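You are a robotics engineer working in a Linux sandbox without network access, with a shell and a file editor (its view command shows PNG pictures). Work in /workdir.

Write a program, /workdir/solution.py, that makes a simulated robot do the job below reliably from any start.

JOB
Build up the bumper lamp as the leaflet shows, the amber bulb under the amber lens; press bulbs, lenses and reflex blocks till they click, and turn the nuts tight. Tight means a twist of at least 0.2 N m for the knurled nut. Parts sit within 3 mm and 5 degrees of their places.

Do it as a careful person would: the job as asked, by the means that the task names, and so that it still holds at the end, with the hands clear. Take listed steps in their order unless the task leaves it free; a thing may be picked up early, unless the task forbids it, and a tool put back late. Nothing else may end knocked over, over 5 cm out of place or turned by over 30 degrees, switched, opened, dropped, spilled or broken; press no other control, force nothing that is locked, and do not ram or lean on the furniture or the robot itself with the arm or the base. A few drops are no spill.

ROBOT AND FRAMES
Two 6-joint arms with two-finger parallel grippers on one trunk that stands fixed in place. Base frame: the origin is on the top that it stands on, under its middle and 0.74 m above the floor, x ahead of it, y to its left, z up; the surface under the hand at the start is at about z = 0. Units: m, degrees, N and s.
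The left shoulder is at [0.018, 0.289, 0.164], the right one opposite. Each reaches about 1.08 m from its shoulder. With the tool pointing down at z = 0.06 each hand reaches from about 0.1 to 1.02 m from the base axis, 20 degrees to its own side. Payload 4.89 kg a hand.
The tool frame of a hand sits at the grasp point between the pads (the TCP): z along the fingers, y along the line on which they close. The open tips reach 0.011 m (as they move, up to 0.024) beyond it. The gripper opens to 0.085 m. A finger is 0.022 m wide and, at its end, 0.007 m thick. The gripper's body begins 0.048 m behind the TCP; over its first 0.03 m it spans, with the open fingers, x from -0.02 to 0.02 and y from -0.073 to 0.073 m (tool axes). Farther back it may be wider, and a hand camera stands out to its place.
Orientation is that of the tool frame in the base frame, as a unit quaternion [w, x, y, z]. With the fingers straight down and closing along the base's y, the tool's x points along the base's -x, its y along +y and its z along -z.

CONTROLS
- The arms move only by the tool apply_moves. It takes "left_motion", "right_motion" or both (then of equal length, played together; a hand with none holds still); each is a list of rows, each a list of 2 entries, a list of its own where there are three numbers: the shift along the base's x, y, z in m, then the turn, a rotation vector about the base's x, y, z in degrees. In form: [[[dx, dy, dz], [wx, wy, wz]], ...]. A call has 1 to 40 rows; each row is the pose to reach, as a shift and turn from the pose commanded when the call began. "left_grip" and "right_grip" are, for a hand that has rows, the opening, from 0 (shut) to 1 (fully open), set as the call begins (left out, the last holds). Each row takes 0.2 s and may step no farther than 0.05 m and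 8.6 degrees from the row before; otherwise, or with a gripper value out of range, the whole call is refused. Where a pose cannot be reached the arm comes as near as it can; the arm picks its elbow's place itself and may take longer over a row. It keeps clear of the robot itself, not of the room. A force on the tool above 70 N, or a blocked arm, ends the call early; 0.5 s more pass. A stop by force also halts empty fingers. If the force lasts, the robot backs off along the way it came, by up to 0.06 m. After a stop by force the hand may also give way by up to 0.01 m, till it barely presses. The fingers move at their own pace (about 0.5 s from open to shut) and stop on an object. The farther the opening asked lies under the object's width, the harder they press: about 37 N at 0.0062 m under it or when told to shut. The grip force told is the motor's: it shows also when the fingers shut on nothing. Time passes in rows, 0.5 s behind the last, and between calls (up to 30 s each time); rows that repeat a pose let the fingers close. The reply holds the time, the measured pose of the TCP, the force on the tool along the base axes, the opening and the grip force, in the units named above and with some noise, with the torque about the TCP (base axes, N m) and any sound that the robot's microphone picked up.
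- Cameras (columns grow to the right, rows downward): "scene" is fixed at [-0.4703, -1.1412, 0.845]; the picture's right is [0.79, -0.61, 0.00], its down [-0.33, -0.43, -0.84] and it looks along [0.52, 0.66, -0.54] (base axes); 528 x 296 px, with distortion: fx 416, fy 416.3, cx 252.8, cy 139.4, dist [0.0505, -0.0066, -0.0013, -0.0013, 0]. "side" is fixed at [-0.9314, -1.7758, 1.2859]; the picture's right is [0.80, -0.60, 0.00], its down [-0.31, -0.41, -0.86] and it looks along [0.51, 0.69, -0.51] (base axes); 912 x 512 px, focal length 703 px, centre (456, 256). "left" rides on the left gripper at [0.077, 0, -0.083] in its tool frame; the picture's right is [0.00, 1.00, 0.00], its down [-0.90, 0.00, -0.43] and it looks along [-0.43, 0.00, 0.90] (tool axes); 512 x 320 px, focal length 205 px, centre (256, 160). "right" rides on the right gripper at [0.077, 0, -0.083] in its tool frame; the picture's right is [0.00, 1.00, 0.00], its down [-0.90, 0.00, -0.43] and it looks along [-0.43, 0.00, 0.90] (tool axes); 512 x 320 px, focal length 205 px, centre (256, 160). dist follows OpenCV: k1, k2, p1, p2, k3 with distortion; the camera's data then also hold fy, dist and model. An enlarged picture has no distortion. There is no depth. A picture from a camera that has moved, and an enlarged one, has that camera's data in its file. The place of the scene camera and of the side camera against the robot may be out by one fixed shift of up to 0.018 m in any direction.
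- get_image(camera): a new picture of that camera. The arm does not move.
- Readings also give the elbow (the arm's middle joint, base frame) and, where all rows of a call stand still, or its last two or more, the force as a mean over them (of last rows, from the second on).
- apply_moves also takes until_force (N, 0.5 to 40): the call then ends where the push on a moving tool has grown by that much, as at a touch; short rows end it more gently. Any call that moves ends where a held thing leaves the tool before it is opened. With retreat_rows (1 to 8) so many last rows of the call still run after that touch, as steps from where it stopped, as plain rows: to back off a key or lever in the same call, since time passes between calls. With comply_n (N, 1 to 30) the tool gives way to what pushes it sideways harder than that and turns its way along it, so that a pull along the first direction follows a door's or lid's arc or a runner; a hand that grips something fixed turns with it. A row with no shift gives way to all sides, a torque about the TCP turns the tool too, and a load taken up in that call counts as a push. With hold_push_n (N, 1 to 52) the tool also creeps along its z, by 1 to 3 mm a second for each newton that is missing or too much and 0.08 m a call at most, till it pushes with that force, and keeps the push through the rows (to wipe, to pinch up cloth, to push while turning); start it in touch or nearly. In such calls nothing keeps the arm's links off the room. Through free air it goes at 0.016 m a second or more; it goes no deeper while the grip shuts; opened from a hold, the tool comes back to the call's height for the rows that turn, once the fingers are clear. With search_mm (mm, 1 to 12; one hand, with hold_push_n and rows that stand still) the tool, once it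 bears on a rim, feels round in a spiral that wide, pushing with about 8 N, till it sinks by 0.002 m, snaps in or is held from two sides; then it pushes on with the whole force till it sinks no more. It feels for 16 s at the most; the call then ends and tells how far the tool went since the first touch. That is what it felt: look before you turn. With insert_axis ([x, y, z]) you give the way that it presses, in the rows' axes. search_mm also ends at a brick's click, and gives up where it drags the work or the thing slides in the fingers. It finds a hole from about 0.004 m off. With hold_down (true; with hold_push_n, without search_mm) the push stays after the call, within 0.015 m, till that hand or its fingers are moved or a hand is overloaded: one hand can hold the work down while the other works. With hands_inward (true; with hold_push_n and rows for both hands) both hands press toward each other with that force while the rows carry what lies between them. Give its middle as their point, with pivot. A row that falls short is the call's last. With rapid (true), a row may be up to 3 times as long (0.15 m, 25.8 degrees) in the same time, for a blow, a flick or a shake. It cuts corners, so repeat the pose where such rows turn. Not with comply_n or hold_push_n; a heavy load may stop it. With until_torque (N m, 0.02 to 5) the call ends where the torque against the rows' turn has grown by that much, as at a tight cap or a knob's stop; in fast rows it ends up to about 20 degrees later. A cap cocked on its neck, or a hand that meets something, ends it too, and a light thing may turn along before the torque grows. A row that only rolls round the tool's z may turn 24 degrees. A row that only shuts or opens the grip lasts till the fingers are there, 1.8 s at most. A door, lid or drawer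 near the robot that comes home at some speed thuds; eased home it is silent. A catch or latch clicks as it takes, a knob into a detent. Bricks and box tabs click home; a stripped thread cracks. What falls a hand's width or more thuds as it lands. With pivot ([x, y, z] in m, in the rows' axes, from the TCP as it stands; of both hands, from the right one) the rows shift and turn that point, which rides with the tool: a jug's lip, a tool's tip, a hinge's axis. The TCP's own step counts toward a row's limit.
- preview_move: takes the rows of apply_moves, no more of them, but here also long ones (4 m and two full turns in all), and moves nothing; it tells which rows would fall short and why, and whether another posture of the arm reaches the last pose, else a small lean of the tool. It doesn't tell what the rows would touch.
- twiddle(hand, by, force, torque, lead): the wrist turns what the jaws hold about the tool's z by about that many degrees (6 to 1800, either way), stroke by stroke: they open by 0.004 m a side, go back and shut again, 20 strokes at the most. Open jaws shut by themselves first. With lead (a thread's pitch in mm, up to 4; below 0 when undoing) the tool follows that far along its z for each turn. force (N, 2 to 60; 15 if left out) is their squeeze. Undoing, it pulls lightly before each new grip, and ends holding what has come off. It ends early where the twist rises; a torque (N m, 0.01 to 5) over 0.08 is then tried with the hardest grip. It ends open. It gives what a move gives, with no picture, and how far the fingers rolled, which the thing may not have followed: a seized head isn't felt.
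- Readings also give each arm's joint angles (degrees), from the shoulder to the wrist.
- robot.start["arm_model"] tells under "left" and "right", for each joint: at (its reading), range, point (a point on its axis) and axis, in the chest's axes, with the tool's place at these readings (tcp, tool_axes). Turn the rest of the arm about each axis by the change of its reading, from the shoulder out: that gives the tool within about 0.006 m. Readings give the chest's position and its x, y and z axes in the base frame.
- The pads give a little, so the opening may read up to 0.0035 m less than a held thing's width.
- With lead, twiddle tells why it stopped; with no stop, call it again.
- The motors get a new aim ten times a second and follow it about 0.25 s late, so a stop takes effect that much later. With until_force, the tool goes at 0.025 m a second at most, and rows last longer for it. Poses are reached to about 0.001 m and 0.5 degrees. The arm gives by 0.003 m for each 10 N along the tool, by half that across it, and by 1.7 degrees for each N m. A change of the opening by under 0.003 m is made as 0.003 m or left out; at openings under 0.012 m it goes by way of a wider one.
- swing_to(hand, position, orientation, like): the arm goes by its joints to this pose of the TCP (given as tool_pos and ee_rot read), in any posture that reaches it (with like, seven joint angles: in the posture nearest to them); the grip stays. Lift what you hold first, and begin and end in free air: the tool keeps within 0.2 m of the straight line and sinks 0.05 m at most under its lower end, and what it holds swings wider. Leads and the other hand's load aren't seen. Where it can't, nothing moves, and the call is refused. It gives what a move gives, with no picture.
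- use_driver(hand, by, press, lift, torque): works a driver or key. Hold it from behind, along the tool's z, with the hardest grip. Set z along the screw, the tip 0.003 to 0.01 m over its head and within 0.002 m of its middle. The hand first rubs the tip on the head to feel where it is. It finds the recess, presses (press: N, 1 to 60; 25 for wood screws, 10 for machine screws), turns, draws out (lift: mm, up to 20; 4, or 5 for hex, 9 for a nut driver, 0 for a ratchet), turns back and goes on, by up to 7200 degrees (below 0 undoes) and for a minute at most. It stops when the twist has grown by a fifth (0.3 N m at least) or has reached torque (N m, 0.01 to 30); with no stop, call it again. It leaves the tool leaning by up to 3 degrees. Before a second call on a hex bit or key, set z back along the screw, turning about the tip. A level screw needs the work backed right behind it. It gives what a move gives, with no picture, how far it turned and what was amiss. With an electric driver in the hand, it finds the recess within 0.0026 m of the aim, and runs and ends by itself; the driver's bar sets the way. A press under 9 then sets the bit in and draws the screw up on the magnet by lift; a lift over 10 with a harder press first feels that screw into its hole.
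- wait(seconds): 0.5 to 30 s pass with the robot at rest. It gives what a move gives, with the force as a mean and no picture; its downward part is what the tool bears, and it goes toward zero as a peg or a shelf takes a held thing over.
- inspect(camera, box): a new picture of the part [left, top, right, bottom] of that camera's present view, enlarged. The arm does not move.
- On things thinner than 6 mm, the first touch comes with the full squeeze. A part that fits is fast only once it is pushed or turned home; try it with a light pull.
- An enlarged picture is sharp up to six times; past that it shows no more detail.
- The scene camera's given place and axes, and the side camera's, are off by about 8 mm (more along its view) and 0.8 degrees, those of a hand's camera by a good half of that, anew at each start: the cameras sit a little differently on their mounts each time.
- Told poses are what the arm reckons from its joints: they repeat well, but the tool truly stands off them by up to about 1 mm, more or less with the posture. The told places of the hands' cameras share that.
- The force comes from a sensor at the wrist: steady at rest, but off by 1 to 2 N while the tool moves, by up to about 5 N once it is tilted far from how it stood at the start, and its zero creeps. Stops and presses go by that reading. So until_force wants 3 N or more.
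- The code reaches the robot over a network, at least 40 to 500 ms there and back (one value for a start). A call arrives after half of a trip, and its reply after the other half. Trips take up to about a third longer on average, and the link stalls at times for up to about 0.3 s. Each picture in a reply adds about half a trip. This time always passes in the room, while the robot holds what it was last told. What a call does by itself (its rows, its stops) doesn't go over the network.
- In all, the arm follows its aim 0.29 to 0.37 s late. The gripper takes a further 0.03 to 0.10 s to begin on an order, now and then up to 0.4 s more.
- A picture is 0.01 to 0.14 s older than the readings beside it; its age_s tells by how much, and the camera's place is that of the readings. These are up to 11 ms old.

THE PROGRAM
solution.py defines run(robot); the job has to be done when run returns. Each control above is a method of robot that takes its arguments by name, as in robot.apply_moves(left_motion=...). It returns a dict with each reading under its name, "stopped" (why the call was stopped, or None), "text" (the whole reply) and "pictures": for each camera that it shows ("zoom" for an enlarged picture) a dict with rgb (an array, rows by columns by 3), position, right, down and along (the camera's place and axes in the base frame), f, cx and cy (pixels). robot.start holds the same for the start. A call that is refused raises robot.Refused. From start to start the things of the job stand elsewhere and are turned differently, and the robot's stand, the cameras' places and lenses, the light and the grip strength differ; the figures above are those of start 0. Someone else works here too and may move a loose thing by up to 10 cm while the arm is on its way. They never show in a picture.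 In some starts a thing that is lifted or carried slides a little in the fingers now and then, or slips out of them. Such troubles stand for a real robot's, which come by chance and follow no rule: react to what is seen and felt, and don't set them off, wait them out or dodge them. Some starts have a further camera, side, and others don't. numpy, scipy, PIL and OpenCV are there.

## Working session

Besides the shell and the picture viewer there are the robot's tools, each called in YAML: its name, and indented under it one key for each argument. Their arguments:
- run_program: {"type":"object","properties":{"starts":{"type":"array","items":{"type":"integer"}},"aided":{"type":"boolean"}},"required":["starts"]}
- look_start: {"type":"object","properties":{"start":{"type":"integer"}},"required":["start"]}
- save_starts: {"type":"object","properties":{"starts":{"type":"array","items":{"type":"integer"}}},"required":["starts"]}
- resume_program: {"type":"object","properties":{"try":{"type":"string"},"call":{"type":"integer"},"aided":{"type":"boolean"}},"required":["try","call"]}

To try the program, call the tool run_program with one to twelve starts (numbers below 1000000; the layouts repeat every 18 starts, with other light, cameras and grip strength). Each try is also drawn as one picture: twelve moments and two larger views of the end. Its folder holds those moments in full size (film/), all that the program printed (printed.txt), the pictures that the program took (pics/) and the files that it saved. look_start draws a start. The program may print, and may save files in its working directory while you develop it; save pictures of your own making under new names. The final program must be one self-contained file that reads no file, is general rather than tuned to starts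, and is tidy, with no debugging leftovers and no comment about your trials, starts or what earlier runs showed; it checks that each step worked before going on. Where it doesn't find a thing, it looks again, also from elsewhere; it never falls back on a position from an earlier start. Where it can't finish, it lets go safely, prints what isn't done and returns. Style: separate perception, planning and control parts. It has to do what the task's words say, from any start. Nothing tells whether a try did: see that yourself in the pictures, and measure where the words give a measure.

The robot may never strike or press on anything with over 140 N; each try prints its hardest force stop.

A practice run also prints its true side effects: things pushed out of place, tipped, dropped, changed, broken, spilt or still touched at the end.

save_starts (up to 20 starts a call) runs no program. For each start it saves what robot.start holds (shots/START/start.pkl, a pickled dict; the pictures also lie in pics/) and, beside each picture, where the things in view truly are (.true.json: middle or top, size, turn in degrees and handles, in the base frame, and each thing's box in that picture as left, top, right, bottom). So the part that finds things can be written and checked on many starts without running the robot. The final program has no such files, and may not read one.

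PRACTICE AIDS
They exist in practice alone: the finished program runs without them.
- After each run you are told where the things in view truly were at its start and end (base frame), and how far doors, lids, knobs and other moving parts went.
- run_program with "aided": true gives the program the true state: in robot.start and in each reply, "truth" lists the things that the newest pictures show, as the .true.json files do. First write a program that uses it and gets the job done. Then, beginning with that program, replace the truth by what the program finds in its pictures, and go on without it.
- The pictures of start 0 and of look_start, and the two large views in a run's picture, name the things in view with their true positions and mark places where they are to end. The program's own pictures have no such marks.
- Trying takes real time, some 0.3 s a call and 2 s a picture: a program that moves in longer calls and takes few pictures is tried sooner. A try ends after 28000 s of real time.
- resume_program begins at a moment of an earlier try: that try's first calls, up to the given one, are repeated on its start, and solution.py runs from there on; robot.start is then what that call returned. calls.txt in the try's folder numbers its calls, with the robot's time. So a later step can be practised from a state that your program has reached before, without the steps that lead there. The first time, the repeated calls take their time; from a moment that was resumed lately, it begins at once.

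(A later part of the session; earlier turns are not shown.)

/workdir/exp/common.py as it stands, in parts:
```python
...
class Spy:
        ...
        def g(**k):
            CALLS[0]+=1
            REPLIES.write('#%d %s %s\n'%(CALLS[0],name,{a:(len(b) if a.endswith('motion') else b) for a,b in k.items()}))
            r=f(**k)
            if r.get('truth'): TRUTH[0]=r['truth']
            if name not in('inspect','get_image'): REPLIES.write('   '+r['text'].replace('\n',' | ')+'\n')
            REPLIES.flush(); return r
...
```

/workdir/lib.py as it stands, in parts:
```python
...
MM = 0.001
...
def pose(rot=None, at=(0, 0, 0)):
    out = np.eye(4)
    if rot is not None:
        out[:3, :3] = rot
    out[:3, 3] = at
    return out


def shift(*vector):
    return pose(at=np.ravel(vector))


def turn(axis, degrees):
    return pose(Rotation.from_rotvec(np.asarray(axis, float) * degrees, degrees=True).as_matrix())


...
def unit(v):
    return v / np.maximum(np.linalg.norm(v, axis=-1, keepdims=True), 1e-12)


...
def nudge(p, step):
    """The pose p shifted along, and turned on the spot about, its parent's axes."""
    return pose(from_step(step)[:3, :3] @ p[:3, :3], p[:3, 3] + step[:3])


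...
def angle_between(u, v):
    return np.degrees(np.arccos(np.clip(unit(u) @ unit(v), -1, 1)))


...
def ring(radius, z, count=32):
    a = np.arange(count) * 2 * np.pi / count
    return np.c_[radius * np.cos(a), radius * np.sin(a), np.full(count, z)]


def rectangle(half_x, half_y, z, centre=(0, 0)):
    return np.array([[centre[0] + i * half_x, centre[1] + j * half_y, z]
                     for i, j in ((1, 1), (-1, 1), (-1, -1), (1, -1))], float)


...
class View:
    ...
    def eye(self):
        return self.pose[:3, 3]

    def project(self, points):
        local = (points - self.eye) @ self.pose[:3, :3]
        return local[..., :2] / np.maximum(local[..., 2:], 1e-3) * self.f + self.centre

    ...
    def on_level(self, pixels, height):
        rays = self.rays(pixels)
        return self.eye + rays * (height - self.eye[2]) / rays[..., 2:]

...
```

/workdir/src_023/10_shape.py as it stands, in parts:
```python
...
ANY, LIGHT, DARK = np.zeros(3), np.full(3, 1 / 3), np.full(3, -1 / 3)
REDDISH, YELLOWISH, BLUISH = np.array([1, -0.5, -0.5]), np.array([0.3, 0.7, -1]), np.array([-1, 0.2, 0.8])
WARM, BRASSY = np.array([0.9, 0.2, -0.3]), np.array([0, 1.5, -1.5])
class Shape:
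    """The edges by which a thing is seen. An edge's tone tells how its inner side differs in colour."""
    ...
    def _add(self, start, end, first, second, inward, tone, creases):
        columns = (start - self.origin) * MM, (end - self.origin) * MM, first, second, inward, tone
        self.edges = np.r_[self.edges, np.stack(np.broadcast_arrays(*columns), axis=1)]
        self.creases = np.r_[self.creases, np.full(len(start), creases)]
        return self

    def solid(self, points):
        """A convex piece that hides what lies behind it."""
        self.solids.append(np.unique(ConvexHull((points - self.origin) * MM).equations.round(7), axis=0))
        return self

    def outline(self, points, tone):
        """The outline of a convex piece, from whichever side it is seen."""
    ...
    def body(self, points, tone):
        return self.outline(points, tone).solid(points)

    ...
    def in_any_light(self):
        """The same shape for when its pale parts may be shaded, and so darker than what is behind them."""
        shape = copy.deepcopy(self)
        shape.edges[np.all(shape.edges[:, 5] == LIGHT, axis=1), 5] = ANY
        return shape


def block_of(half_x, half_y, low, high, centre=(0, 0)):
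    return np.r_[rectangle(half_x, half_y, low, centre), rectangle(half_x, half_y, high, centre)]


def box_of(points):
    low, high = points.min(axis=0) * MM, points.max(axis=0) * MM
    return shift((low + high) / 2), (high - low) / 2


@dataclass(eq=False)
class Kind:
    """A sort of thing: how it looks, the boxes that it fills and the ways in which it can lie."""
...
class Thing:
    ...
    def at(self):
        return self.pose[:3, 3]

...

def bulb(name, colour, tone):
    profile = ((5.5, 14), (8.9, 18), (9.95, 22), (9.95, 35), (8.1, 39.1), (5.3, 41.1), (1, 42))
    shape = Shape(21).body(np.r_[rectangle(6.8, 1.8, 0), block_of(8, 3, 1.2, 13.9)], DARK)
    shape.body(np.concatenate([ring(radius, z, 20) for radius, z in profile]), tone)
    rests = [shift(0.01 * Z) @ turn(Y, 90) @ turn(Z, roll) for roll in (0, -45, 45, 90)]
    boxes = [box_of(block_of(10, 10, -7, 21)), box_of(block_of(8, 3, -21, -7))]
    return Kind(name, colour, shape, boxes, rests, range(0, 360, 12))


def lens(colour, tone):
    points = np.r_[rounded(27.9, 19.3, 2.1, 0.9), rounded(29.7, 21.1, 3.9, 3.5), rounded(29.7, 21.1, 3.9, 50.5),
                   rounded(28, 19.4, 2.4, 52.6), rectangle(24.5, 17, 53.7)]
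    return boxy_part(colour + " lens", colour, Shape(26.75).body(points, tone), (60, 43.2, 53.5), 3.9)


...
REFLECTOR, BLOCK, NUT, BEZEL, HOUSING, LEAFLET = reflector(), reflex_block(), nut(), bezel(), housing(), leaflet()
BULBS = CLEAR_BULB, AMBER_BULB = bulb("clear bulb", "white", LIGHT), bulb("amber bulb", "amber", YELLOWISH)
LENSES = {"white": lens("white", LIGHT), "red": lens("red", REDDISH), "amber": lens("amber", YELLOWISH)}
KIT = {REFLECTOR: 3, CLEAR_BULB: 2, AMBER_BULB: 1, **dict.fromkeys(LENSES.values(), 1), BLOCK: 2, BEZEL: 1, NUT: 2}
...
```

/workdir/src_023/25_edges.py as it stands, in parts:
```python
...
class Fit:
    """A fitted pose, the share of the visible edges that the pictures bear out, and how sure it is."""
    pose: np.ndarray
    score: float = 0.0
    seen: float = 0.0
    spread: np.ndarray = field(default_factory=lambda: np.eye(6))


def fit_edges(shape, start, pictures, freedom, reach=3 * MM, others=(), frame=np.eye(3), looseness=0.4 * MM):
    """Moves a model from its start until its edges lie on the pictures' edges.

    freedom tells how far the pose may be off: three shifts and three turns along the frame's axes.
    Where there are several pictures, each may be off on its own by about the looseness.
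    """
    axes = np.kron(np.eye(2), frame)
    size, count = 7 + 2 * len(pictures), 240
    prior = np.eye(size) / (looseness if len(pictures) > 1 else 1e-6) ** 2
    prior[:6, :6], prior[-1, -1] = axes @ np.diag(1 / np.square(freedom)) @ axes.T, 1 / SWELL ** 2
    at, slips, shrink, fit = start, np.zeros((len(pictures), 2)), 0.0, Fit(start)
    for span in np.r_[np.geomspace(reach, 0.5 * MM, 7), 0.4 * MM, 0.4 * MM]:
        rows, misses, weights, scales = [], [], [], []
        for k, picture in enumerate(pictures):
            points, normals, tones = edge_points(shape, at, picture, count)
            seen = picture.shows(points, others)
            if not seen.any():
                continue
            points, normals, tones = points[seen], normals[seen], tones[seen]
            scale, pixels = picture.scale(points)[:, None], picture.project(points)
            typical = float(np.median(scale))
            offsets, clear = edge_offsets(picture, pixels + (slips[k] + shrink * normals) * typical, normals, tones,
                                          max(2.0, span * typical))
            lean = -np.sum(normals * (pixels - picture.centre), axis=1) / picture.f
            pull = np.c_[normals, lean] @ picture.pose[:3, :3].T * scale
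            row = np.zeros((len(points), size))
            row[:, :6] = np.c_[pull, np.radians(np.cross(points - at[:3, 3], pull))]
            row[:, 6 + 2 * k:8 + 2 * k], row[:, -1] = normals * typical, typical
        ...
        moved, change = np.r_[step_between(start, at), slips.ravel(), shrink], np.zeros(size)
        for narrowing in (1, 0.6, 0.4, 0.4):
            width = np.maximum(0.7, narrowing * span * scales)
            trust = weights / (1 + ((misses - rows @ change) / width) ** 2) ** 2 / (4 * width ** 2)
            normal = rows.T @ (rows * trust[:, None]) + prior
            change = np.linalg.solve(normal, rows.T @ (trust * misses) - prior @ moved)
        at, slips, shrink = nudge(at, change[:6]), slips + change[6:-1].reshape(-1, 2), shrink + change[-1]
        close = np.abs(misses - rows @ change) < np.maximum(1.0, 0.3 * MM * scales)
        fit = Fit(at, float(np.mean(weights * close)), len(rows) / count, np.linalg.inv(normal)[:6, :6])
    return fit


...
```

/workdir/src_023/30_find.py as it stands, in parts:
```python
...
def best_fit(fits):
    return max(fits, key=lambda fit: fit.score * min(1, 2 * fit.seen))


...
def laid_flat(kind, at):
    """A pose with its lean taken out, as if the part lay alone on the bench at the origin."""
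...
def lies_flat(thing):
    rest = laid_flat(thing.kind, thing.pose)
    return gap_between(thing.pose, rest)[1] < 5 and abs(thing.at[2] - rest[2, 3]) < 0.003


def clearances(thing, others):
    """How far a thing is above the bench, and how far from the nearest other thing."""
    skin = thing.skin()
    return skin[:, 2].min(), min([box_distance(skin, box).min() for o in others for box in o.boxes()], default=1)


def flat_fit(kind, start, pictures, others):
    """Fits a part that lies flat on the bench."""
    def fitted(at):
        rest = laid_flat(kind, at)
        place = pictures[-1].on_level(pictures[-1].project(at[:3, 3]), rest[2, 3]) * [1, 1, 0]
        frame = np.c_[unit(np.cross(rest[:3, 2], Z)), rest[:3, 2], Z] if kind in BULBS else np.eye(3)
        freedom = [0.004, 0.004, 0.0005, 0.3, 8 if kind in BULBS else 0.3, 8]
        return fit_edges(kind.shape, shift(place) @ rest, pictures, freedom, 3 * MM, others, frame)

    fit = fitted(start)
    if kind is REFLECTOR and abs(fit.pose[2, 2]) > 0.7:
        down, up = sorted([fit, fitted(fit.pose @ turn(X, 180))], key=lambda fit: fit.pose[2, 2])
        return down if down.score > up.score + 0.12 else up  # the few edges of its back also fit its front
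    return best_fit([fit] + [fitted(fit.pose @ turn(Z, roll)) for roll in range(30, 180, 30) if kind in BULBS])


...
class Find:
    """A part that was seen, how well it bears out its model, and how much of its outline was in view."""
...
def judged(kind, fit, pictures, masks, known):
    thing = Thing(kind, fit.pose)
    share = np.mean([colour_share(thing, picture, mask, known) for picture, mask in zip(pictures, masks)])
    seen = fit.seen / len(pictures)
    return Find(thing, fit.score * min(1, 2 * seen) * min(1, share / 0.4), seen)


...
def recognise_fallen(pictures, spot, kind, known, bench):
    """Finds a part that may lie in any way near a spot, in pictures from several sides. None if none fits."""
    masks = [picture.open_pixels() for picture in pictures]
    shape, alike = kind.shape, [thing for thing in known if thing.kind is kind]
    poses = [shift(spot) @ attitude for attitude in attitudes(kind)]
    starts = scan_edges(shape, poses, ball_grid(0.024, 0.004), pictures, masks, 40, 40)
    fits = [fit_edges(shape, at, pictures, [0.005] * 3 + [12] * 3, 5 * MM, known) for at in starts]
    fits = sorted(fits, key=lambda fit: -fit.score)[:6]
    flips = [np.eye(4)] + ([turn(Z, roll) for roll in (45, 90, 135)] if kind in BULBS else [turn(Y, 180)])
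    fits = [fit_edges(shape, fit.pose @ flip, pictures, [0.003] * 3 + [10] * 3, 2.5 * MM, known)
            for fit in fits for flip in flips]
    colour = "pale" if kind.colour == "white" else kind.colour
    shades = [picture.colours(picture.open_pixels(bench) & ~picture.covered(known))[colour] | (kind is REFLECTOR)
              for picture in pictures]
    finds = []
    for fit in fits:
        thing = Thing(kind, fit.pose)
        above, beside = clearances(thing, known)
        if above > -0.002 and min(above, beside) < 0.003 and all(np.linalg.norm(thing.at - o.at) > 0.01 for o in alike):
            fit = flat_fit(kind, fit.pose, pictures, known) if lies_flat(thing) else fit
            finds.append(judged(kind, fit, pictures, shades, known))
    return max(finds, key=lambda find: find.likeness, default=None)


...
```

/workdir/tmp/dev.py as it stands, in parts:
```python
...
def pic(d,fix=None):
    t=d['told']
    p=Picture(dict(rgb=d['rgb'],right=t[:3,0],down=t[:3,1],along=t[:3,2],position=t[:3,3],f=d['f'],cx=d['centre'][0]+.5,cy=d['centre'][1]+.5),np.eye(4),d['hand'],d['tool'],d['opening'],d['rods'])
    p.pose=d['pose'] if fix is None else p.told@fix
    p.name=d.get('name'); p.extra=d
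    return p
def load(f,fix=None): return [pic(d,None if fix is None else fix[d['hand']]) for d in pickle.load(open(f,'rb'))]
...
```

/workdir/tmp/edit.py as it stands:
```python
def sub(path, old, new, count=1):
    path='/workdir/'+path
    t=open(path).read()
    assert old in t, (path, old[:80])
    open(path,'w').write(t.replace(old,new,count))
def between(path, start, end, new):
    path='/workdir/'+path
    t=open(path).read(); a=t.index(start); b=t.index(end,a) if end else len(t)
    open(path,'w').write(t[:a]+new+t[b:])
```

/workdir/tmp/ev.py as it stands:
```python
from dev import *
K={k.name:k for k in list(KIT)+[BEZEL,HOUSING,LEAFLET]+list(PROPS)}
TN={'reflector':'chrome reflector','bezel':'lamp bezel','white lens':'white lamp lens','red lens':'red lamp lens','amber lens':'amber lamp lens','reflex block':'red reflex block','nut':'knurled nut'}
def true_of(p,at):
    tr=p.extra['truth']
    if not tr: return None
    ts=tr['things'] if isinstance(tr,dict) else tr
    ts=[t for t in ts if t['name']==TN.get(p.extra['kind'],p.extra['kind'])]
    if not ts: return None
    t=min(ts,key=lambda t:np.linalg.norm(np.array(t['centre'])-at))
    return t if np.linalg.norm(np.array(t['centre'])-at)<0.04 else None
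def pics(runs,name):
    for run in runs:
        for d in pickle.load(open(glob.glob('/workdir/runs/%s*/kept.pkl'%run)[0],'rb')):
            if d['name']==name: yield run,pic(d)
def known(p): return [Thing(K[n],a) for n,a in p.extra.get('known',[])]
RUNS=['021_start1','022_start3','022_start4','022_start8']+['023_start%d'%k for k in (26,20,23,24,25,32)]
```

View /workdir/tmp/a.png

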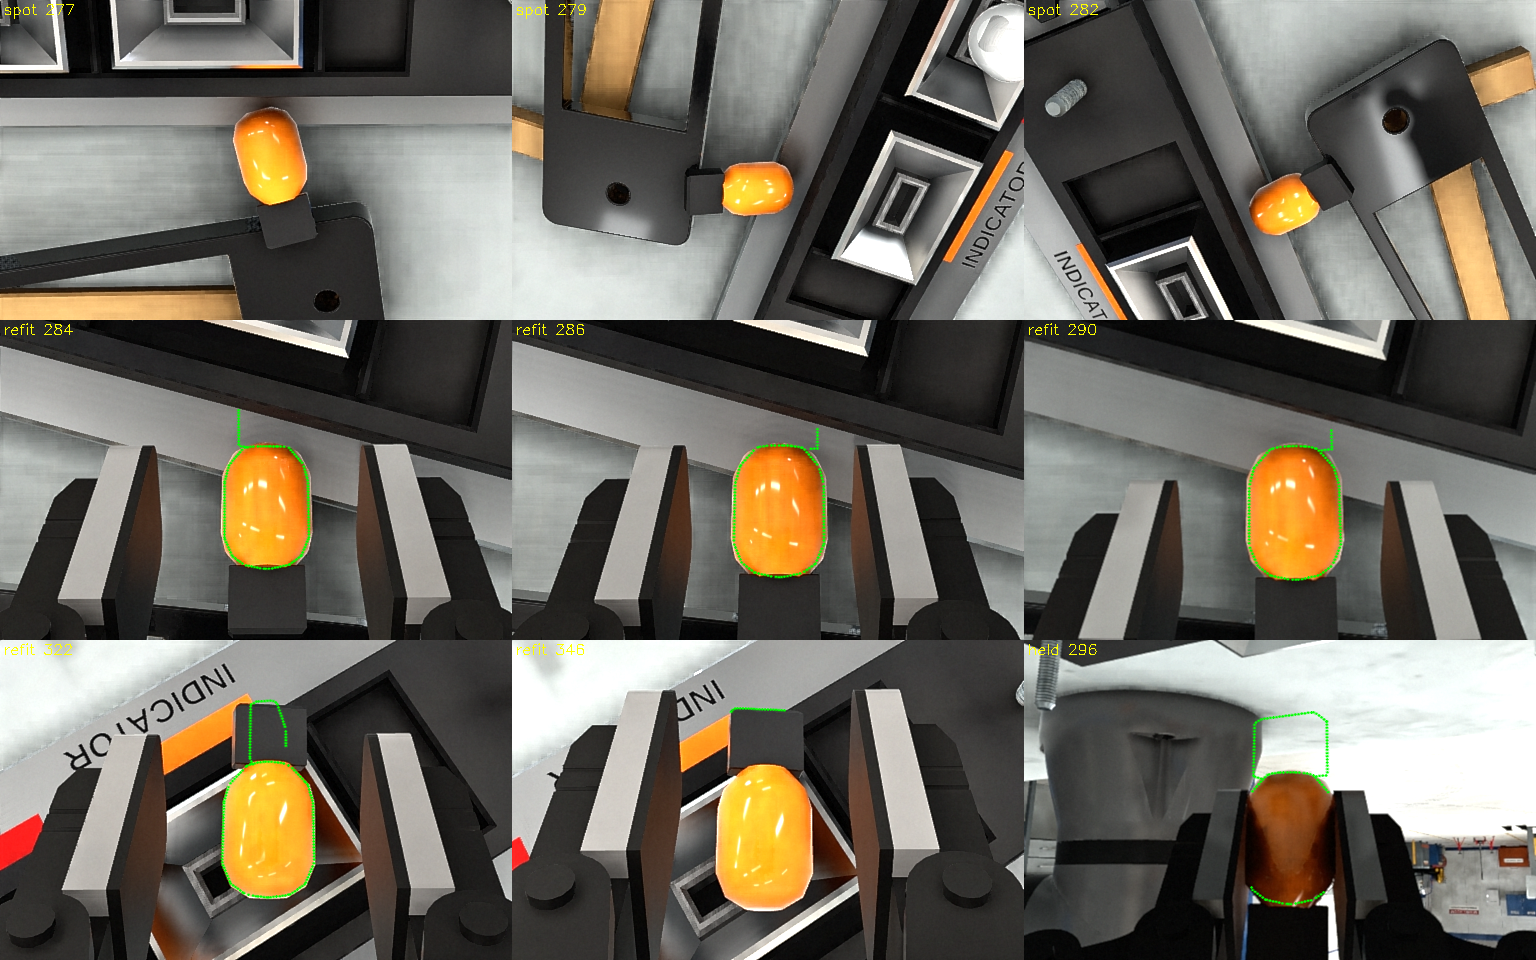

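```bash
cd /workdir/tmp; python3 - <<'E'
from edit import *
# Fit: seen relative to self-visible edges, merit
sub('src/25_edges.py','''    """A fitted pose, the share of the visible edges that the pictures bear out, and how sure it is."""''','''    """A fitted pose, the share of its edges in view that the pictures bear out, the share in view, and its spread."""''')
sub('src/25_edges.py','''    spread: np.ndarray = field(default_factory=lambda: np.eye(6))
''','''    spread: np.ndarray = field(default_factory=lambda: np.eye(6))

    @property
    def merit(self):
        return self.score * np.sqrt(self.seen)
''')
sub('src/25_edges.py','''        rows, misses, weights, scales = [], [], [], []
''','''        rows, misses, weights, scales, in_view = [], [], [], [], 0.0
''')
sub('src/25_edges.py','''            points, normals, tones = points[seen], normals[seen], tones[seen]
''','''            points, normals, tones, in_view = points[seen], normals[seen], tones[seen], in_view + seen.mean()
''')
sub('src/25_edges.py','len(rows) / count,','in_view / len(pictures),')
sub('src/30_find.py','key=lambda fit: fit.score * min(1, 2 * fit.seen))','key=lambda fit: fit.merit)')
sub('src/30_find.py','''    seen = fit.seen / len(pictures)
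    return Find(thing, fit.score * min(1, 2 * seen) * min(1, share / 0.4), seen)''','''    return Find(thing, fit.merit * min(1, share / 0.4), fit.seen)''')
sub('src/30_find.py','key=lambda fit: -fit.score)[:6]','key=lambda fit: -fit.merit)[:6]')
# bulb model
between('src/10_shape.py','def bulb(','def lens(','''def bulb_pieces():
    """A bulb's wedge base and its glass."""
    profile = ((5.5, 14), (8.9, 18), (9.95, 22), (9.95, 35), (8.1, 39.1), (5.3, 41.1), (1, 42))
    return (np.r_[rectangle(6.8, 1.8, 0), block_of(8, 3, 1.2, 13.9)],
            np.concatenate([ring(radius, z, 20) for radius, z in profile]))


def wedge():
    """A bulb's base alone, by which its roll is told."""
    base, glass = bulb_pieces()
    shape = Shape(21).body(base, DARK).solid(glass)
    for side in (-1, 1):
        for face, edges in ((X, [[8, 3], [8, -3]]), ):
            pass
    return shape


def bulb(name, colour, tone):
    base, glass = bulb_pieces()
    rests = [shift(0.01 * Z) @ turn(Y, 90) @ turn(Z, roll) for roll in (0, -45, 45, 90)]
    boxes = [box_of(block_of(10, 10, -7, 21)), box_of(block_of(8, 3, -21, -7))]
    return Kind(name, colour, Shape(21).body(base, DARK).body(glass, tone), boxes, rests, range(0, 360, 12))


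''')
sub('src/10_shape.py','bulb("amber bulb", "amber", YELLOWISH)','bulb("amber bulb", "amber", WARM)')
sub('src/10_shape.py','''        shape.edges[np.all(shape.edges[:, 5] == LIGHT, axis=1), 5] = ANY''','''        shape.edges[shape.edges[:, 5].sum(axis=1) > 0.5, 5] = ANY''')
E
cd ..; python3 build.py lib; cd tmp; cat > t11.py <<'E'
from ev import *
B=pickle.load(open('bulbs.pkl','rb'))
base,glass=bulb_pieces()
W0=Shape(21).body(base,DARK).solid(glass)
W1=Shape(21).body(base,DARK).solid(glass)
lo,hi=rectangle(8,3,1.2),rectangle(8,3,13.9)
W1._add(lo,hi,unit(np.sign(lo)*[1,0,0]),unit(np.sign(lo)*[0,1,0]),unit(-np.sign(lo)*[1,1,0]),ANY,True)
def roll_of(a,b):
    x=a[:3,:3].T@b[:3,0]; return (np.degrees(np.arctan2(x[1],x[0]))+90)%180-90
for run,r,h,e,t,tr in B:
    p=pic(r); k=K[r['kind']]; oth=known(p)
    f=fit_edges(k.shape,r['at'],[p],[.001,.001,.0005,2,2,2],2*MM,oth)
    s=''
    for W in (W0,W1):
        fs=[fit_edges(W,f.pose@turn(Z,a),[p],[.0003]*3+[.5,.5,8],1.5*MM,oth,f.pose[:3,:3]) for a in range(0,180,15)]
        b=best_fit(fs); sec=max([g.merit for g in fs if abs(roll_of(b.pose,g.pose))>12],default=0)
        s+=' | err %4.0f best %.2f second %.2f'%(((e or 0)+roll_of(r['at'],b.pose)+90)%180-90,b.merit,sec)
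    print(run,r['call'],r['kind'][:5],e and round(e),tr and tr['tilt'],s)
E
python3 t11.py
```

```text
021_start1 296 clear -2 86  | err    1 best 0.38 second 0.21 | err   -3 best 0.53 second 0.28
021_start1 339 clear None 90  | err    0 best 0.96 second 0.55 | err    0 best 0.87 second 0.52
021_start1 383 clear None 115  | err   -6 best 0.65 second 0.53 | err    4 best 0.74 second 0.54
021_start1 398 clear 1 90  | err   -0 best 0.99 second 0.69 | err    0 best 0.93 second 0.67
021_start1 443 amber None 96  | err    3 best 0.87 second 0.82 | err    6 best 0.84 second 0.73
021_start1 482 amber 0 90  | err    1 best 0.99 second 0.79 | err   -1 best 0.97 second 0.71
022_start3 146 clear 0 90  | err   -0 best 0.96 second 0.56 | err    0 best 0.88 second 0.53
022_start3 167 clear None 90  | err   -0 best 0.95 second 0.51 | err   -0 best 0.89 second 0.49
022_start3 181 clear 0 90  | err   -0 best 0.96 second 0.53 | err   -0 best 0.91 second 0.50
022_start3 208 amber 0 90  | err    0 best 0.96 second 0.58 | err   -0 best 0.92 second 0.55
022_start4 183 clear 1 90  | err    0 best 0.96 second 0.57 | err    1 best 0.95 second 0.53
022_start4 209 clear None 90  | err   -0 best 0.97 second 0.33 | err   -0 best 0.93 second 0.39
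022_start4 224 clear 1 90  | err    1 best 0.97 second 0.57 | err    1 best 0.94 second 0.54
022_start4 252 amber None 90  | err   -0 best 0.88 second 0.48 | err   -0 best 0.88 second 0.45
022_start4 265 amber 0 90  | err    0 best 0.98 second 0.55 | err    0 best 0.94 second 0.52
022_start8 196 clear -1 90  | err   -0 best 0.98 second 0.72 | err    0 best 0.90 second 0.67
022_start8 218 clear None 90  | err   -0 best 0.96 second 0.66 | err    0 best 0.91 second 0.61
022_start8 231 clear 0 90  | err    0 best 0.97 second 0.59 | err   -0 best 0.96 second 0.55
022_start8 256 amber 0 90  | err    0 best 0.98 second 0.57 | err    0 best 0.96 second 0.53
023_start26 136 clear 0 90  | err   -0 best 0.97 second 0.69 | err    1 best 0.87 second 0.66
023_start26 167 clear None 90  | err   -1 best 0.97 second 0.67 | err   -1 best 0.90 second 0.63
023_start26 180 clear 1 90  | err    0 best 0.97 second 0.56 | err    0 best 0.94 second 0.54
023_start26 204 amber -4 90  | err   -2 best 0.97 second 0.53 | err   -2 best 0.94 second 0.50
023_start20 136 clear 1 90  | err    0 best 0.98 second 0.61 | err    1 best 0.95 second 0.57
023_start20 156 clear None 90  | err   -1 best 0.97 second 0.56 | err   -1 best 0.95 second 0.53
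023_start20 170 clear 0 90  | err   -1 best 0.97 second 0.58 | err   -0 best 0.94 second 0.53
023_start20 190 amber -2 90  | err   -0 best 0.98 second 0.65 | err    0 best 0.91 second 0.60
023_start23 141 clear 1 90  | err   -0 best 0.97 second 0.56 | err    0 best 0.92 second 0.53
023_start23 161 clear 1 90  | err   -0 best 0.96 second 0.68 | err   -0 best 0.91 second 0.61
023_start23 182 amber 31 90  | err   -1 best 0.97 second 0.67 | err   -1 best 0.83 second 0.63
023_start23 223 amber -2 90  | err   -0 best 0.94 second 0.57 | err   -0 best 0.81 second 0.52
023_start24 158 clear 1 90  | err   -0 best 0.97 second 0.68 | err    0 best 0.90 second 0.62
023_start24 190 clear -1 90  | err   -0 best 0.96 second 0.55 | err   -1 best 0.88 second 0.54
023_start24 216 amber None 96  | err  -10 best 0.98 second 0.90 | err    2 best 0.85 second 0.83
023_start24 232 amber -40 96  | err   -3 best 0.96 second 0.71 | err  -16 best 0.83 second 0.77
023_start24 290 amber 28 109  | err  -32 best 0.04 second 0.03 | err  -62 best 0.02 second 0.02
023_start24 467 amber 0 90  | err    4 best 0.56 second 0.41 | err    4 best 0.67 second 0.46
023_start25 133 clear 1 90  | err   -0 best 0.97 second 0.72 | err    0 best 0.91 second 0.65
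023_start25 162 clear -3 100  | err   -2 best 0.87 second 0.52 | err   -3 best 0.80 second 0.52
023_start25 187 amber 0 90  | err   -2 best 0.97 second 0.56 | err   -2 best 0.91 second 0.53
023_start32 144 clear 0 90  | err   -1 best 0.97 second 0.58 | err   -1 best 0.81 second 0.58
023_start32 171 clear 0 90  | err   -1 best 0.97 second 0.69 | err   -0 best 0.92 second 0.65
023_start32 198 amber -31 90  | err   -1 best 0.97 second 0.59 | err   -1 best 0.91 second 0.55
023_start32 245 amber -18 58  | err   -1 best 0.51 second 0.49 | err  -49 best 0.55 second 0.52
023_start32 315 amber -22 58  | err   -6 best 0.59 second 0.45 | err   -4 best 0.65 second 0.46
023_start32 358 amber -15 58  | err    3 best 0.57 second 0.55 | err  -14 best 0.50 second 0.50
023_start32 415 amber -2 58  | err   -0 best 0.59 second 0.51 | err   -1 best 0.51 second 0.49
```

```bash
cd /workdir/tmp; python3 - <<'E'
from edit import *
between('src/10_shape.py','def bulb_pieces(','def lens(','''def bulb_shape(tone=None):
    """The black wedge base and the glass; without a tone, the glass only hides what is behind it."""
    profile = ((5.5, 14), (8.9, 18), (9.95, 22), (9.95, 35), (8.1, 39.1), (5.3, 41.1), (1, 42))
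    glass = np.concatenate([ring(radius, z, 20) for radius, z in profile])
    shape = Shape(21).body(np.r_[rectangle(6.8, 1.8, 0), block_of(8, 3, 1.2, 13.9)], DARK).solid(glass)
    return shape if tone is None else shape.outline(glass, tone)


def bulb(name, colour, tone):
    rests = [shift(0.01 * Z) @ turn(Y, 90) @ turn(Z, roll) for roll in (0, -45, 45, 90)]
    boxes = [box_of(block_of(10, 10, -7, 21)), box_of(block_of(8, 3, -21, -7))]
    return Kind(name, colour, bulb_shape(tone), boxes, rests, range(0, 360, 12))


''')
sub('src/10_shape.py','LENSES = {','WEDGE = bulb_shape()\nLENSES = {')
between('src/30_find.py','def flat_fit(','@dataclass\nclass Find','''def rolled_right(at, pictures, others):
    """A bulb's pose, rolled about its axis till its wedge base fits best."""
    freedom = [0.0003, 0.0003, 0.0003, 0.5, 0.5, 8]
    return best_fit([fit_edges(WEDGE, at @ turn(Z, roll), pictures, freedom, 1.5 * MM, others, at[:3, :3])
                     for roll in range(0, 180, 15)]).pose


def flat_fit(kind, start, pictures, others):
    """Fits a part that lies flat on the bench; a bulb may have tipped a little on to its base."""
    def fitted(at):
        rest = laid_flat(kind, at)
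        place = pictures[-1].on_level(pictures[-1].project(at[:3, 3]), rest[2, 3]) * [1, 1, 0]
        frame = np.c_[unit(np.cross(rest[:3, 2], Z)), rest[:3, 2], Z] if kind in BULBS else np.eye(3)
        freedom = [0.004, 0.004, 0.0005] + ([PITCH, 8, 8] if kind in BULBS else [0.3, 0.3, 8])
        return fit_edges(kind.shape, shift(place) @ rest, pictures, freedom, 3 * MM, others, frame)

    fit = fitted(start)
    if kind is REFLECTOR and abs(fit.pose[2, 2]) > 0.7:
        down, up = sorted([fit, fitted(fit.pose @ turn(X, 180))], key=lambda fit: fit.pose[2, 2])
        return down if down.score > up.score + 0.12 else up  # the few edges of its back also fit its front
    return fitted(rolled_right(fit.pose, pictures, others)) if kind in BULBS else fit


def settled_fit(kind, start, pictures, others):
    """Fits a part at rest. It is taken to lie flat, unless it has something to lean on and clearly does so."""
    def free_fit(at):
        return fit_edges(kind.shape, at, pictures, [0.0015, 0.0015, 0.0015, 8, 8, 5], 3 * MM, others)

    if kind is BEZEL:
        return fit_edges(kind.shape, start, pictures, [0.002, 0.002, 0.001, 0.5, 1, 3], 3 * MM, others, start[:3, :3])
    flat = flat_fit(kind, start, pictures, others)
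    was_flat = lies_flat(Thing(kind, start))
    if was_flat and (flat.merit > 0.9 or clearances(Thing(kind, flat.pose), others)[1] > 0.003):
        return flat
    free = free_fit(flat.pose if was_flat else start)
    if kind in BULBS:
        free = free_fit(rolled_right(free.pose, pictures, others))
    if clearances(Thing(kind, free.pose), others)[0] < -0.002 or lies_flat(Thing(kind, free.pose)):
        return best_fit([flat, flat_fit(kind, free.pose, pictures, others)])
    return free if free.merit > flat.merit + (0.08 if was_flat else -0.03) else flat


''')
E
cd ..; python3 build.py lib; cd tmp; cat > t12.py <<'E'
from ev import *
B=pickle.load(open('bulbs.pkl','rb'))
def roll_of(a,b):
    x=a[:3,:3].T@b[:3,0]; return (np.degrees(np.arctan2(x[1],x[0]))+90)%180-90
for run,r,h,e,t,tr in B:
    p=pic(r); k=K[r['kind']]; oth=known(p); s=''
    for lib.PITCH in (0.3,1.5,4):
        t0=time.time(); f=settled_fit(k,r['start'],[p],oth)
        s+=' | %.2f roll %3.0f tilt %5.1f z %4.1f'%(f.merit,((e or 0)+roll_of(r['at'],f.pose)+90)%180-90,angle_between(f.pose[:3,2],Z),f.pose[2,3]*1e3)
    print(run[4:],r['call'],r['kind'][:5],tr and tr['tilt'],s,'%.1fs'%(time.time()-t0))
E
python3 t12.py
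```

```text
start1 296 clear 86  | 0.76 roll   1 tilt  87.0 z 48.6 | 0.76 roll   1 tilt  87.0 z 48.6 | 0.76 roll   1 tilt  87.0 z 48.6 0.5s
start1 339 clear 90  | 0.97 roll   0 tilt  90.0 z 10.3 | 0.97 roll   0 tilt  90.1 z 10.3 | 0.97 roll   0 tilt  90.2 z 10.3 0.5s
start1 383 clear 115  | 0.81 roll  -6 tilt 108.5 z 53.5 | 0.81 roll  -6 tilt 108.5 z 53.5 | 0.81 roll  -6 tilt 108.5 z 53.5 0.9s
start1 398 clear 90  | 0.90 roll   0 tilt  90.0 z 10.3 | 0.90 roll   0 tilt  89.9 z 10.3 | 0.90 roll   0 tilt  89.9 z 10.3 0.4s
start1 443 amber 96  | 0.83 roll   6 tilt  90.1 z 10.2 | 0.84 roll   5 tilt  91.2 z 10.3 | 0.85 roll   6 tilt  91.9 z 10.3 0.5s
start1 482 amber 90  | 0.88 roll   1 tilt  89.9 z 10.3 | 0.87 roll   1 tilt  89.4 z 10.4 | 0.88 roll   1 tilt  89.0 z 10.4 0.4s
start3 146 clear 90  | 0.94 roll   1 tilt  90.0 z 10.2 | 0.95 roll   1 tilt  89.5 z 10.2 | 0.94 roll   1 tilt  89.1 z 10.3 0.4s
start3 167 clear 90  | 0.95 roll   1 tilt  90.0 z 10.2 | 0.96 roll   1 tilt  89.7 z 10.3 | 0.96 roll   1 tilt  89.3 z 10.3 0.4s
start3 181 clear 90  | 0.96 roll   1 tilt  90.0 z 10.2 | 0.96 roll   1 tilt  89.4 z 10.3 | 0.96 roll   1 tilt  88.8 z 10.3 0.4s
start3 208 amber 90  | 0.92 roll   1 tilt  90.0 z 10.2 | 0.92 roll   1 tilt  89.9 z 10.3 | 0.92 roll   1 tilt  89.6 z 10.3 0.5s
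start4 183 clear 90  | 0.97 roll   1 tilt  90.0 z 10.1 | 0.97 roll   1 tilt  89.5 z 10.1 | 0.97 roll   1 tilt  89.1 z 10.2 0.5s
start4 209 clear 90  | 0.99 roll   0 tilt  89.9 z 10.1 | 0.99 roll   0 tilt  89.7 z 10.1 | 0.99 roll   0 tilt  89.6 z 10.1 0.4s
start4 224 clear 90  | 0.98 roll   1 tilt  90.0 z 10.3 | 0.98 roll   1 tilt  90.1 z 10.3 | 0.98 roll   1 tilt  90.2 z 10.3 0.5s
start4 252 amber 90  | 0.89 roll   1 tilt  89.9 z 10.3 | 0.88 roll   1 tilt  89.5 z 10.2 | 0.88 roll   1 tilt  89.5 z 10.1 0.5s
start4 265 amber 90  | 0.95 roll   1 tilt  90.0 z 10.3 | 0.95 roll   1 tilt  90.3 z 10.3 | 0.94 roll   1 tilt  90.5 z 10.3 0.4s
start8 196 clear 90  | 0.93 roll   0 tilt  90.0 z 10.3 | 0.92 roll   0 tilt  89.8 z 10.3 | 0.92 roll   0 tilt  89.7 z 10.3 0.4s
start8 218 clear 90  | 0.82 roll   0 tilt  90.0 z 10.1 | 0.82 roll   0 tilt  89.8 z 10.1 | 0.81 roll   0 tilt  89.6 z 10.1 0.4s
start8 231 clear 90  | 0.97 roll   1 tilt  90.0 z 10.2 | 0.97 roll   1 tilt  89.8 z 10.2 | 0.97 roll   1 tilt  89.7 z 10.2 0.4s
start8 256 amber 90  | 0.96 roll   1 tilt  90.0 z 10.4 | 0.96 roll   1 tilt  90.1 z 10.4 | 0.96 roll   1 tilt  90.3 z 10.3 0.4s
start26 136 clear 90  | 0.89 roll   0 tilt  90.0 z 10.3 | 0.89 roll   0 tilt  89.7 z 10.3 | 0.89 roll   0 tilt  89.5 z 10.4 0.5s
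start26 167 clear 90  | 0.88 roll  -0 tilt  90.0 z 10.2 | 0.87 roll  -0 tilt  89.7 z 10.2 | 0.87 roll  -0 tilt  89.4 z 10.1 0.5s
start26 180 clear 90  | 0.95 roll   1 tilt  90.0 z 10.3 | 0.96 roll   1 tilt  89.6 z 10.3 | 0.97 roll   1 tilt  89.2 z 10.3 0.4s
start26 204 amber 90  | 0.95 roll  -1 tilt  90.0 z 10.3 | 0.95 roll  -1 tilt  90.5 z 10.3 | 0.95 roll  -1 tilt  90.8 z 10.3 0.4s
start20 136 clear 90  | 0.97 roll   1 tilt  90.0 z 10.2 | 0.97 roll   1 tilt  90.1 z 10.2 | 0.97 roll   1 tilt  90.1 z 10.2 0.4s
start20 156 clear 90  | 0.97 roll  -0 tilt  90.0 z 10.3 | 0.97 roll   0 tilt  90.1 z 10.3 | 0.97 roll   0 tilt  90.2 z 10.3 0.4s
start20 170 clear 90  | 0.98 roll   0 tilt  90.0 z 10.3 | 0.98 roll   0 tilt  90.0 z 10.3 | 0.98 roll   0 tilt  90.0 z 10.3 0.4s
start20 190 amber 90  | 0.95 roll   1 tilt  90.0 z 10.2 | 0.95 roll   1 tilt  89.6 z 10.2 | 0.96 roll   1 tilt  87.7 z 10.1 0.4s
start23 141 clear 90  | 0.95 roll   1 tilt  90.0 z 10.2 | 0.95 roll   1 tilt  89.8 z 10.2 | 0.95 roll   1 tilt  89.7 z 10.2 0.4s
start23 161 clear 90  | 0.95 roll   1 tilt  90.0 z 10.1 | 0.96 roll   1 tilt  89.5 z 10.1 | 0.95 roll   1 tilt  89.3 z 10.1 0.4s
start23 182 amber 90  | 0.93 roll   1 tilt  90.0 z 10.1 | 0.92 roll   0 tilt  89.1 z 10.2 | 0.94 roll   0 tilt  88.3 z 10.2 0.4s
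start23 223 amber 90  | 0.94 roll   1 tilt  90.0 z 10.2 | 0.93 roll   1 tilt  89.6 z 10.2 | 0.94 roll   1 tilt  88.9 z 10.3 0.4s
start24 158 clear 90  | 0.95 roll   1 tilt  90.0 z 10.2 | 0.95 roll   1 tilt  89.6 z 10.2 | 0.95 roll   1 tilt  89.4 z 10.2 0.4s
start24 190 clear 90  | 0.98 roll  -1 tilt  90.0 z 10.2 | 0.98 roll  -1 tilt  89.8 z 10.2 | 0.98 roll  -1 tilt  89.7 z 10.2 0.4s
start24 216 amber 96  | 0.91 roll -13 tilt  90.0 z 10.1 | 0.91 roll -12 tilt  90.1 z 10.1 | 0.91 roll -12 tilt  90.2 z 10.1 0.4s
start24 232 amber 96  | 0.88 roll   3 tilt  90.0 z 10.3 | 0.89 roll -14 tilt  90.3 z 10.4 | 0.91 roll -11 tilt  91.0 z 10.4 0.4s
start24 290 amber 109  | 0.48 roll -63 tilt  82.7 z 12.8 | 0.48 roll -63 tilt  82.7 z 12.8 | 0.48 roll -63 tilt  82.7 z 12.8 0.7s
start24 467 amber 90  | 0.78 roll   0 tilt  89.0 z 49.4 | 0.78 roll   0 tilt  89.0 z 49.4 | 0.78 roll   0 tilt  89.0 z 49.4 0.8s
start25 133 clear 90  | 0.95 roll   1 tilt  90.0 z 10.3 | 0.95 roll   1 tilt  89.6 z 10.3 | 0.95 roll   1 tilt  89.3 z 10.3 0.4s
start25 162 clear 100  | 0.93 roll  -3 tilt 100.1 z 13.2 | 0.93 roll  -3 tilt 100.1 z 13.2 | 0.93 roll  -3 tilt 100.1 z 13.3 0.9s
start25 187 amber 90  | 0.93 roll  -3 tilt  90.0 z 10.3 | 0.92 roll  -3 tilt  90.0 z 10.3 | 0.92 roll  -3 tilt  90.0 z 10.3 0.4s
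start32 144 clear 90  | 0.93 roll   0 tilt  90.0 z 10.3 | 0.93 roll   0 tilt  90.2 z 10.3 | 0.93 roll   0 tilt  90.2 z 10.3 0.4s
start32 171 clear 90  | 0.95 roll   0 tilt  90.0 z 10.2 | 0.95 roll   0 tilt  89.4 z 10.2 | 0.95 roll   0 tilt  89.1 z 10.2 0.4s
start32 198 amber 90  | 0.90 roll  -2 tilt  90.0 z 10.4 | 0.90 roll  -2 tilt  90.3 z 10.4 | 0.90 roll  -2 tilt  90.5 z 10.4 0.4s
start32 245 amber 58  | 0.93 roll   4 tilt  57.9 z 47.9 | 0.93 roll   4 tilt  57.9 z 47.9 | 0.93 roll   4 tilt  57.9 z 47.9 0.5s
start32 315 amber 58  | 0.86 roll -16 tilt  55.6 z 48.5 | 0.86 roll -16 tilt  55.6 z 48.5 | 0.86 roll -16 tilt  55.6 z 48.5 0.5s
start32 358 amber 58  | 0.94 roll   7 tilt  59.6 z 48.6 | 0.94 roll   7 tilt  59.6 z 48.6 | 0.94 roll   7 tilt  59.6 z 48.6 0.5s
start32 415 amber 58  | 0.93 roll  -5 tilt  58.0 z 48.5 | 0.93 roll  -5 tilt  58.0 z 48.5 | 0.93 roll  -5 tilt  58.0 z 48.5 0.5s
```

```bash
cd /workdir/tmp; cat > t13.py <<'E'
from ev import *
B=pickle.load(open('bulbs.pkl','rb'))
def roll_of(a,b):
    x=a[:3,:3].T@b[:3,0]; return (np.degrees(np.arctan2(x[1],x[0]))+90)%180-90
def ff(kind,start,pictures,others,tip):
    def fitted(at):
        rest = laid_flat(kind, at)
        place = pictures[-1].on_level(pictures[-1].project(at[:3, 3]), rest[2, 3]) * [1, 1, 0]
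        frame = np.c_[unit(np.cross(rest[:3, 2], Z)), rest[:3, 2], Z]
        rest=nudge(rest,np.r_[0,0,0,tip*frame[:,0]])
        return fit_edges(kind.shape, shift(place) @ rest, pictures, [0.004, 0.004, 0.0005,.5,8,8], 3 * MM, others, frame)
    return fitted(rolled_right(fitted(start).pose, pictures, others))
for run,r,h,e,t,tr in B:
    if tr['centre'][2]>.011: continue
    p=pic(r); k=K[r['kind']]; oth=known(p); s=''
    for tip in (0,6,-6):
        f=ff(k,r['start'],[p],oth,tip)
        s+=' | %.2f roll %3.0f tilt %5.1f z %4.1f'%(f.merit,((e or 0)+roll_of(r['at'],f.pose)+90)%180-90,angle_between(f.pose[:3,2],Z),f.pose[2,3]*1e3)
    print(run[4:],r['call'],r['kind'][:5],tr and tr['tilt'],s)
E
python3 t13.py
```

```text
start1 339 clear 90  | 0.97 roll   0 tilt  90.0 z 10.3 | 0.87 roll   0 tilt  84.1 z 10.2 | 0.88 roll   1 tilt  95.9 z 10.2
start1 398 clear 90  | 0.90 roll   0 tilt  90.0 z 10.3 | 0.83 roll   2 tilt  84.1 z 10.3 | 0.87 roll   3 tilt  95.8 z 10.1
start1 443 amber 96  | 0.83 roll   6 tilt  90.3 z 10.3 | 0.69 roll  44 tilt  84.2 z 10.2 | 0.81 roll  50 tilt  95.9 z 10.5
start1 482 amber 90  | 0.88 roll   1 tilt  89.9 z 10.3 | 0.77 roll   3 tilt  84.0 z 10.4 | 0.77 roll   3 tilt  95.9 z 10.1
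start3 146 clear 90  | 0.94 roll   1 tilt  89.9 z 10.2 | 0.92 roll   1 tilt  84.1 z 10.3 | 0.86 roll   2 tilt  95.9 z 10.2
start3 167 clear 90  | 0.95 roll   1 tilt  89.9 z 10.2 | 0.90 roll   0 tilt  84.2 z 10.3 | 0.86 roll   1 tilt  95.9 z 10.1
start3 181 clear 90  | 0.96 roll   1 tilt  89.9 z 10.3 | 0.92 roll   1 tilt  84.2 z 10.3 | 0.85 roll   1 tilt  96.0 z 10.1
start3 208 amber 90  | 0.92 roll   1 tilt  90.0 z 10.3 | 0.91 roll   1 tilt  84.1 z 10.4 | 0.87 roll   2 tilt  95.9 z 10.3
start4 183 clear 90  | 0.97 roll   1 tilt  89.9 z 10.1 | 0.95 roll   1 tilt  84.2 z 10.3 | 0.87 roll   2 tilt  95.9 z 10.0
start4 209 clear 90  | 0.99 roll   0 tilt  89.9 z 10.1 | 0.84 roll   0 tilt  84.2 z 10.2 | 0.86 roll   1 tilt  95.9 z 10.0
start4 224 clear 90  | 0.98 roll   1 tilt  90.0 z 10.3 | 0.89 roll   1 tilt  84.1 z 10.2 | 0.88 roll   2 tilt  96.0 z 10.2
start4 252 amber 90  | 0.88 roll   1 tilt  89.8 z 10.2 | 0.82 roll  -0 tilt  84.1 z  9.8 | 0.57 roll  10 tilt  95.9 z 10.1
start4 265 amber 90  | 0.95 roll   1 tilt  90.0 z 10.3 | 0.89 roll   1 tilt  84.1 z 10.4 | 0.90 roll   2 tilt  95.9 z 10.2
start8 196 clear 90  | 0.93 roll   0 tilt  90.0 z 10.3 | 0.84 roll   2 tilt  84.1 z 10.3 | 0.93 roll  -1 tilt  95.8 z 10.0
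start8 218 clear 90  | 0.82 roll   0 tilt  90.0 z 10.1 | 0.76 roll  -0 tilt  84.1 z 10.0 | 0.67 roll  -0 tilt  95.9 z 10.0
start8 231 clear 90  | 0.97 roll   1 tilt  90.0 z 10.2 | 0.95 roll   0 tilt  84.1 z 10.3 | 0.87 roll   1 tilt  95.9 z 10.2
start8 256 amber 90  | 0.96 roll   1 tilt  90.0 z 10.4 | 0.88 roll   1 tilt  84.1 z 10.3 | 0.92 roll   1 tilt  95.9 z 10.3
start26 136 clear 90  | 0.89 roll   0 tilt  89.9 z 10.3 | 0.83 roll   3 tilt  84.0 z 10.3 | 0.88 roll   5 tilt  95.9 z 10.1
start26 167 clear 90  | 0.87 roll  -0 tilt  89.9 z 10.2 | 0.83 roll  -0 tilt  84.0 z 10.0 | 0.75 roll   1 tilt  96.0 z 10.2
start26 180 clear 90  | 0.95 roll   1 tilt  89.9 z 10.3 | 0.90 roll   1 tilt  84.1 z 10.3 | 0.87 roll   1 tilt  95.9 z 10.2
start26 204 amber 90  | 0.94 roll  -1 tilt  90.1 z 10.3 | 0.86 roll  -1 tilt  84.1 z 10.3 | 0.90 roll  -1 tilt  95.9 z 10.2
start20 136 clear 90  | 0.97 roll   1 tilt  90.0 z 10.2 | 0.95 roll   1 tilt  84.1 z 10.3 | 0.88 roll   2 tilt  95.9 z 10.3
start20 156 clear 90  | 0.97 roll  -0 tilt  90.0 z 10.3 | 0.90 roll  -0 tilt  84.2 z 10.3 | 0.88 roll   0 tilt  95.9 z 10.1
start20 170 clear 90  | 0.98 roll   0 tilt  90.0 z 10.3 | 0.90 roll   0 tilt  84.2 z 10.3 | 0.88 roll   1 tilt  95.9 z 10.1
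start20 190 amber 90  | 0.95 roll   1 tilt  89.9 z 10.2 | 0.95 roll   0 tilt  84.1 z 10.1 | 0.77 roll   2 tilt  95.9 z 10.2
start23 141 clear 90  | 0.95 roll   1 tilt  90.0 z 10.2 | 0.89 roll   0 tilt  84.1 z 10.2 | 0.87 roll   1 tilt  95.9 z 10.2
start23 161 clear 90  | 0.95 roll   1 tilt  89.9 z 10.1 | 0.91 roll   0 tilt  84.1 z 10.0 | 0.83 roll   1 tilt  96.0 z 10.2
start23 182 amber 90  | 0.92 roll   1 tilt  89.9 z 10.1 | 0.92 roll  -0 tilt  84.1 z 10.0 | 0.84 roll   1 tilt  96.1 z 10.2
start23 223 amber 90  | 0.94 roll   1 tilt  89.9 z 10.2 | 0.93 roll   0 tilt  84.1 z 10.4 | 0.87 roll   1 tilt  95.9 z 10.3
start24 158 clear 90  | 0.95 roll   1 tilt  89.9 z 10.2 | 0.92 roll   0 tilt  84.1 z 10.1 | 0.83 roll   2 tilt  95.9 z 10.3
start24 190 clear 90  | 0.98 roll  -1 tilt  90.0 z 10.2 | 0.92 roll  -1 tilt  84.1 z 10.3 | 0.88 roll  -1 tilt  95.9 z 10.2
start24 216 amber 96  | 0.91 roll -12 tilt  90.0 z 10.1 | 0.80 roll -13 tilt  84.1 z 10.2 | 0.85 roll   6 tilt  96.1 z 10.1
start24 232 amber 96  | 0.88 roll   3 tilt  90.0 z 10.3 | 0.81 roll -17 tilt  84.0 z 10.1 | 0.90 roll   5 tilt  96.0 z 10.2
start25 133 clear 90  | 0.95 roll   1 tilt  89.9 z 10.3 | 0.93 roll   0 tilt  84.1 z 10.1 | 0.82 roll   2 tilt  95.9 z 10.3
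start25 187 amber 90  | 0.92 roll  -3 tilt  90.0 z 10.3 | 0.89 roll  -2 tilt  84.1 z 10.3 | 0.89 roll  -3 tilt  95.9 z 10.2
start32 144 clear 90  | 0.93 roll   0 tilt  90.0 z 10.3 | 0.95 roll  -0 tilt  84.1 z 10.3 | 0.84 roll   1 tilt  95.9 z 10.3
start32 171 clear 90  | 0.95 roll   0 tilt  89.9 z 10.2 | 0.94 roll  -0 tilt  84.1 z 10.1 | 0.82 roll   1 tilt  96.0 z 10.2
start32 198 amber 90  | 0.90 roll  -2 tilt  90.1 z 10.4 | 0.87 roll  -2 tilt  84.2 z 10.4 | 0.87 roll  -2 tilt  95.9 z 10.4
```

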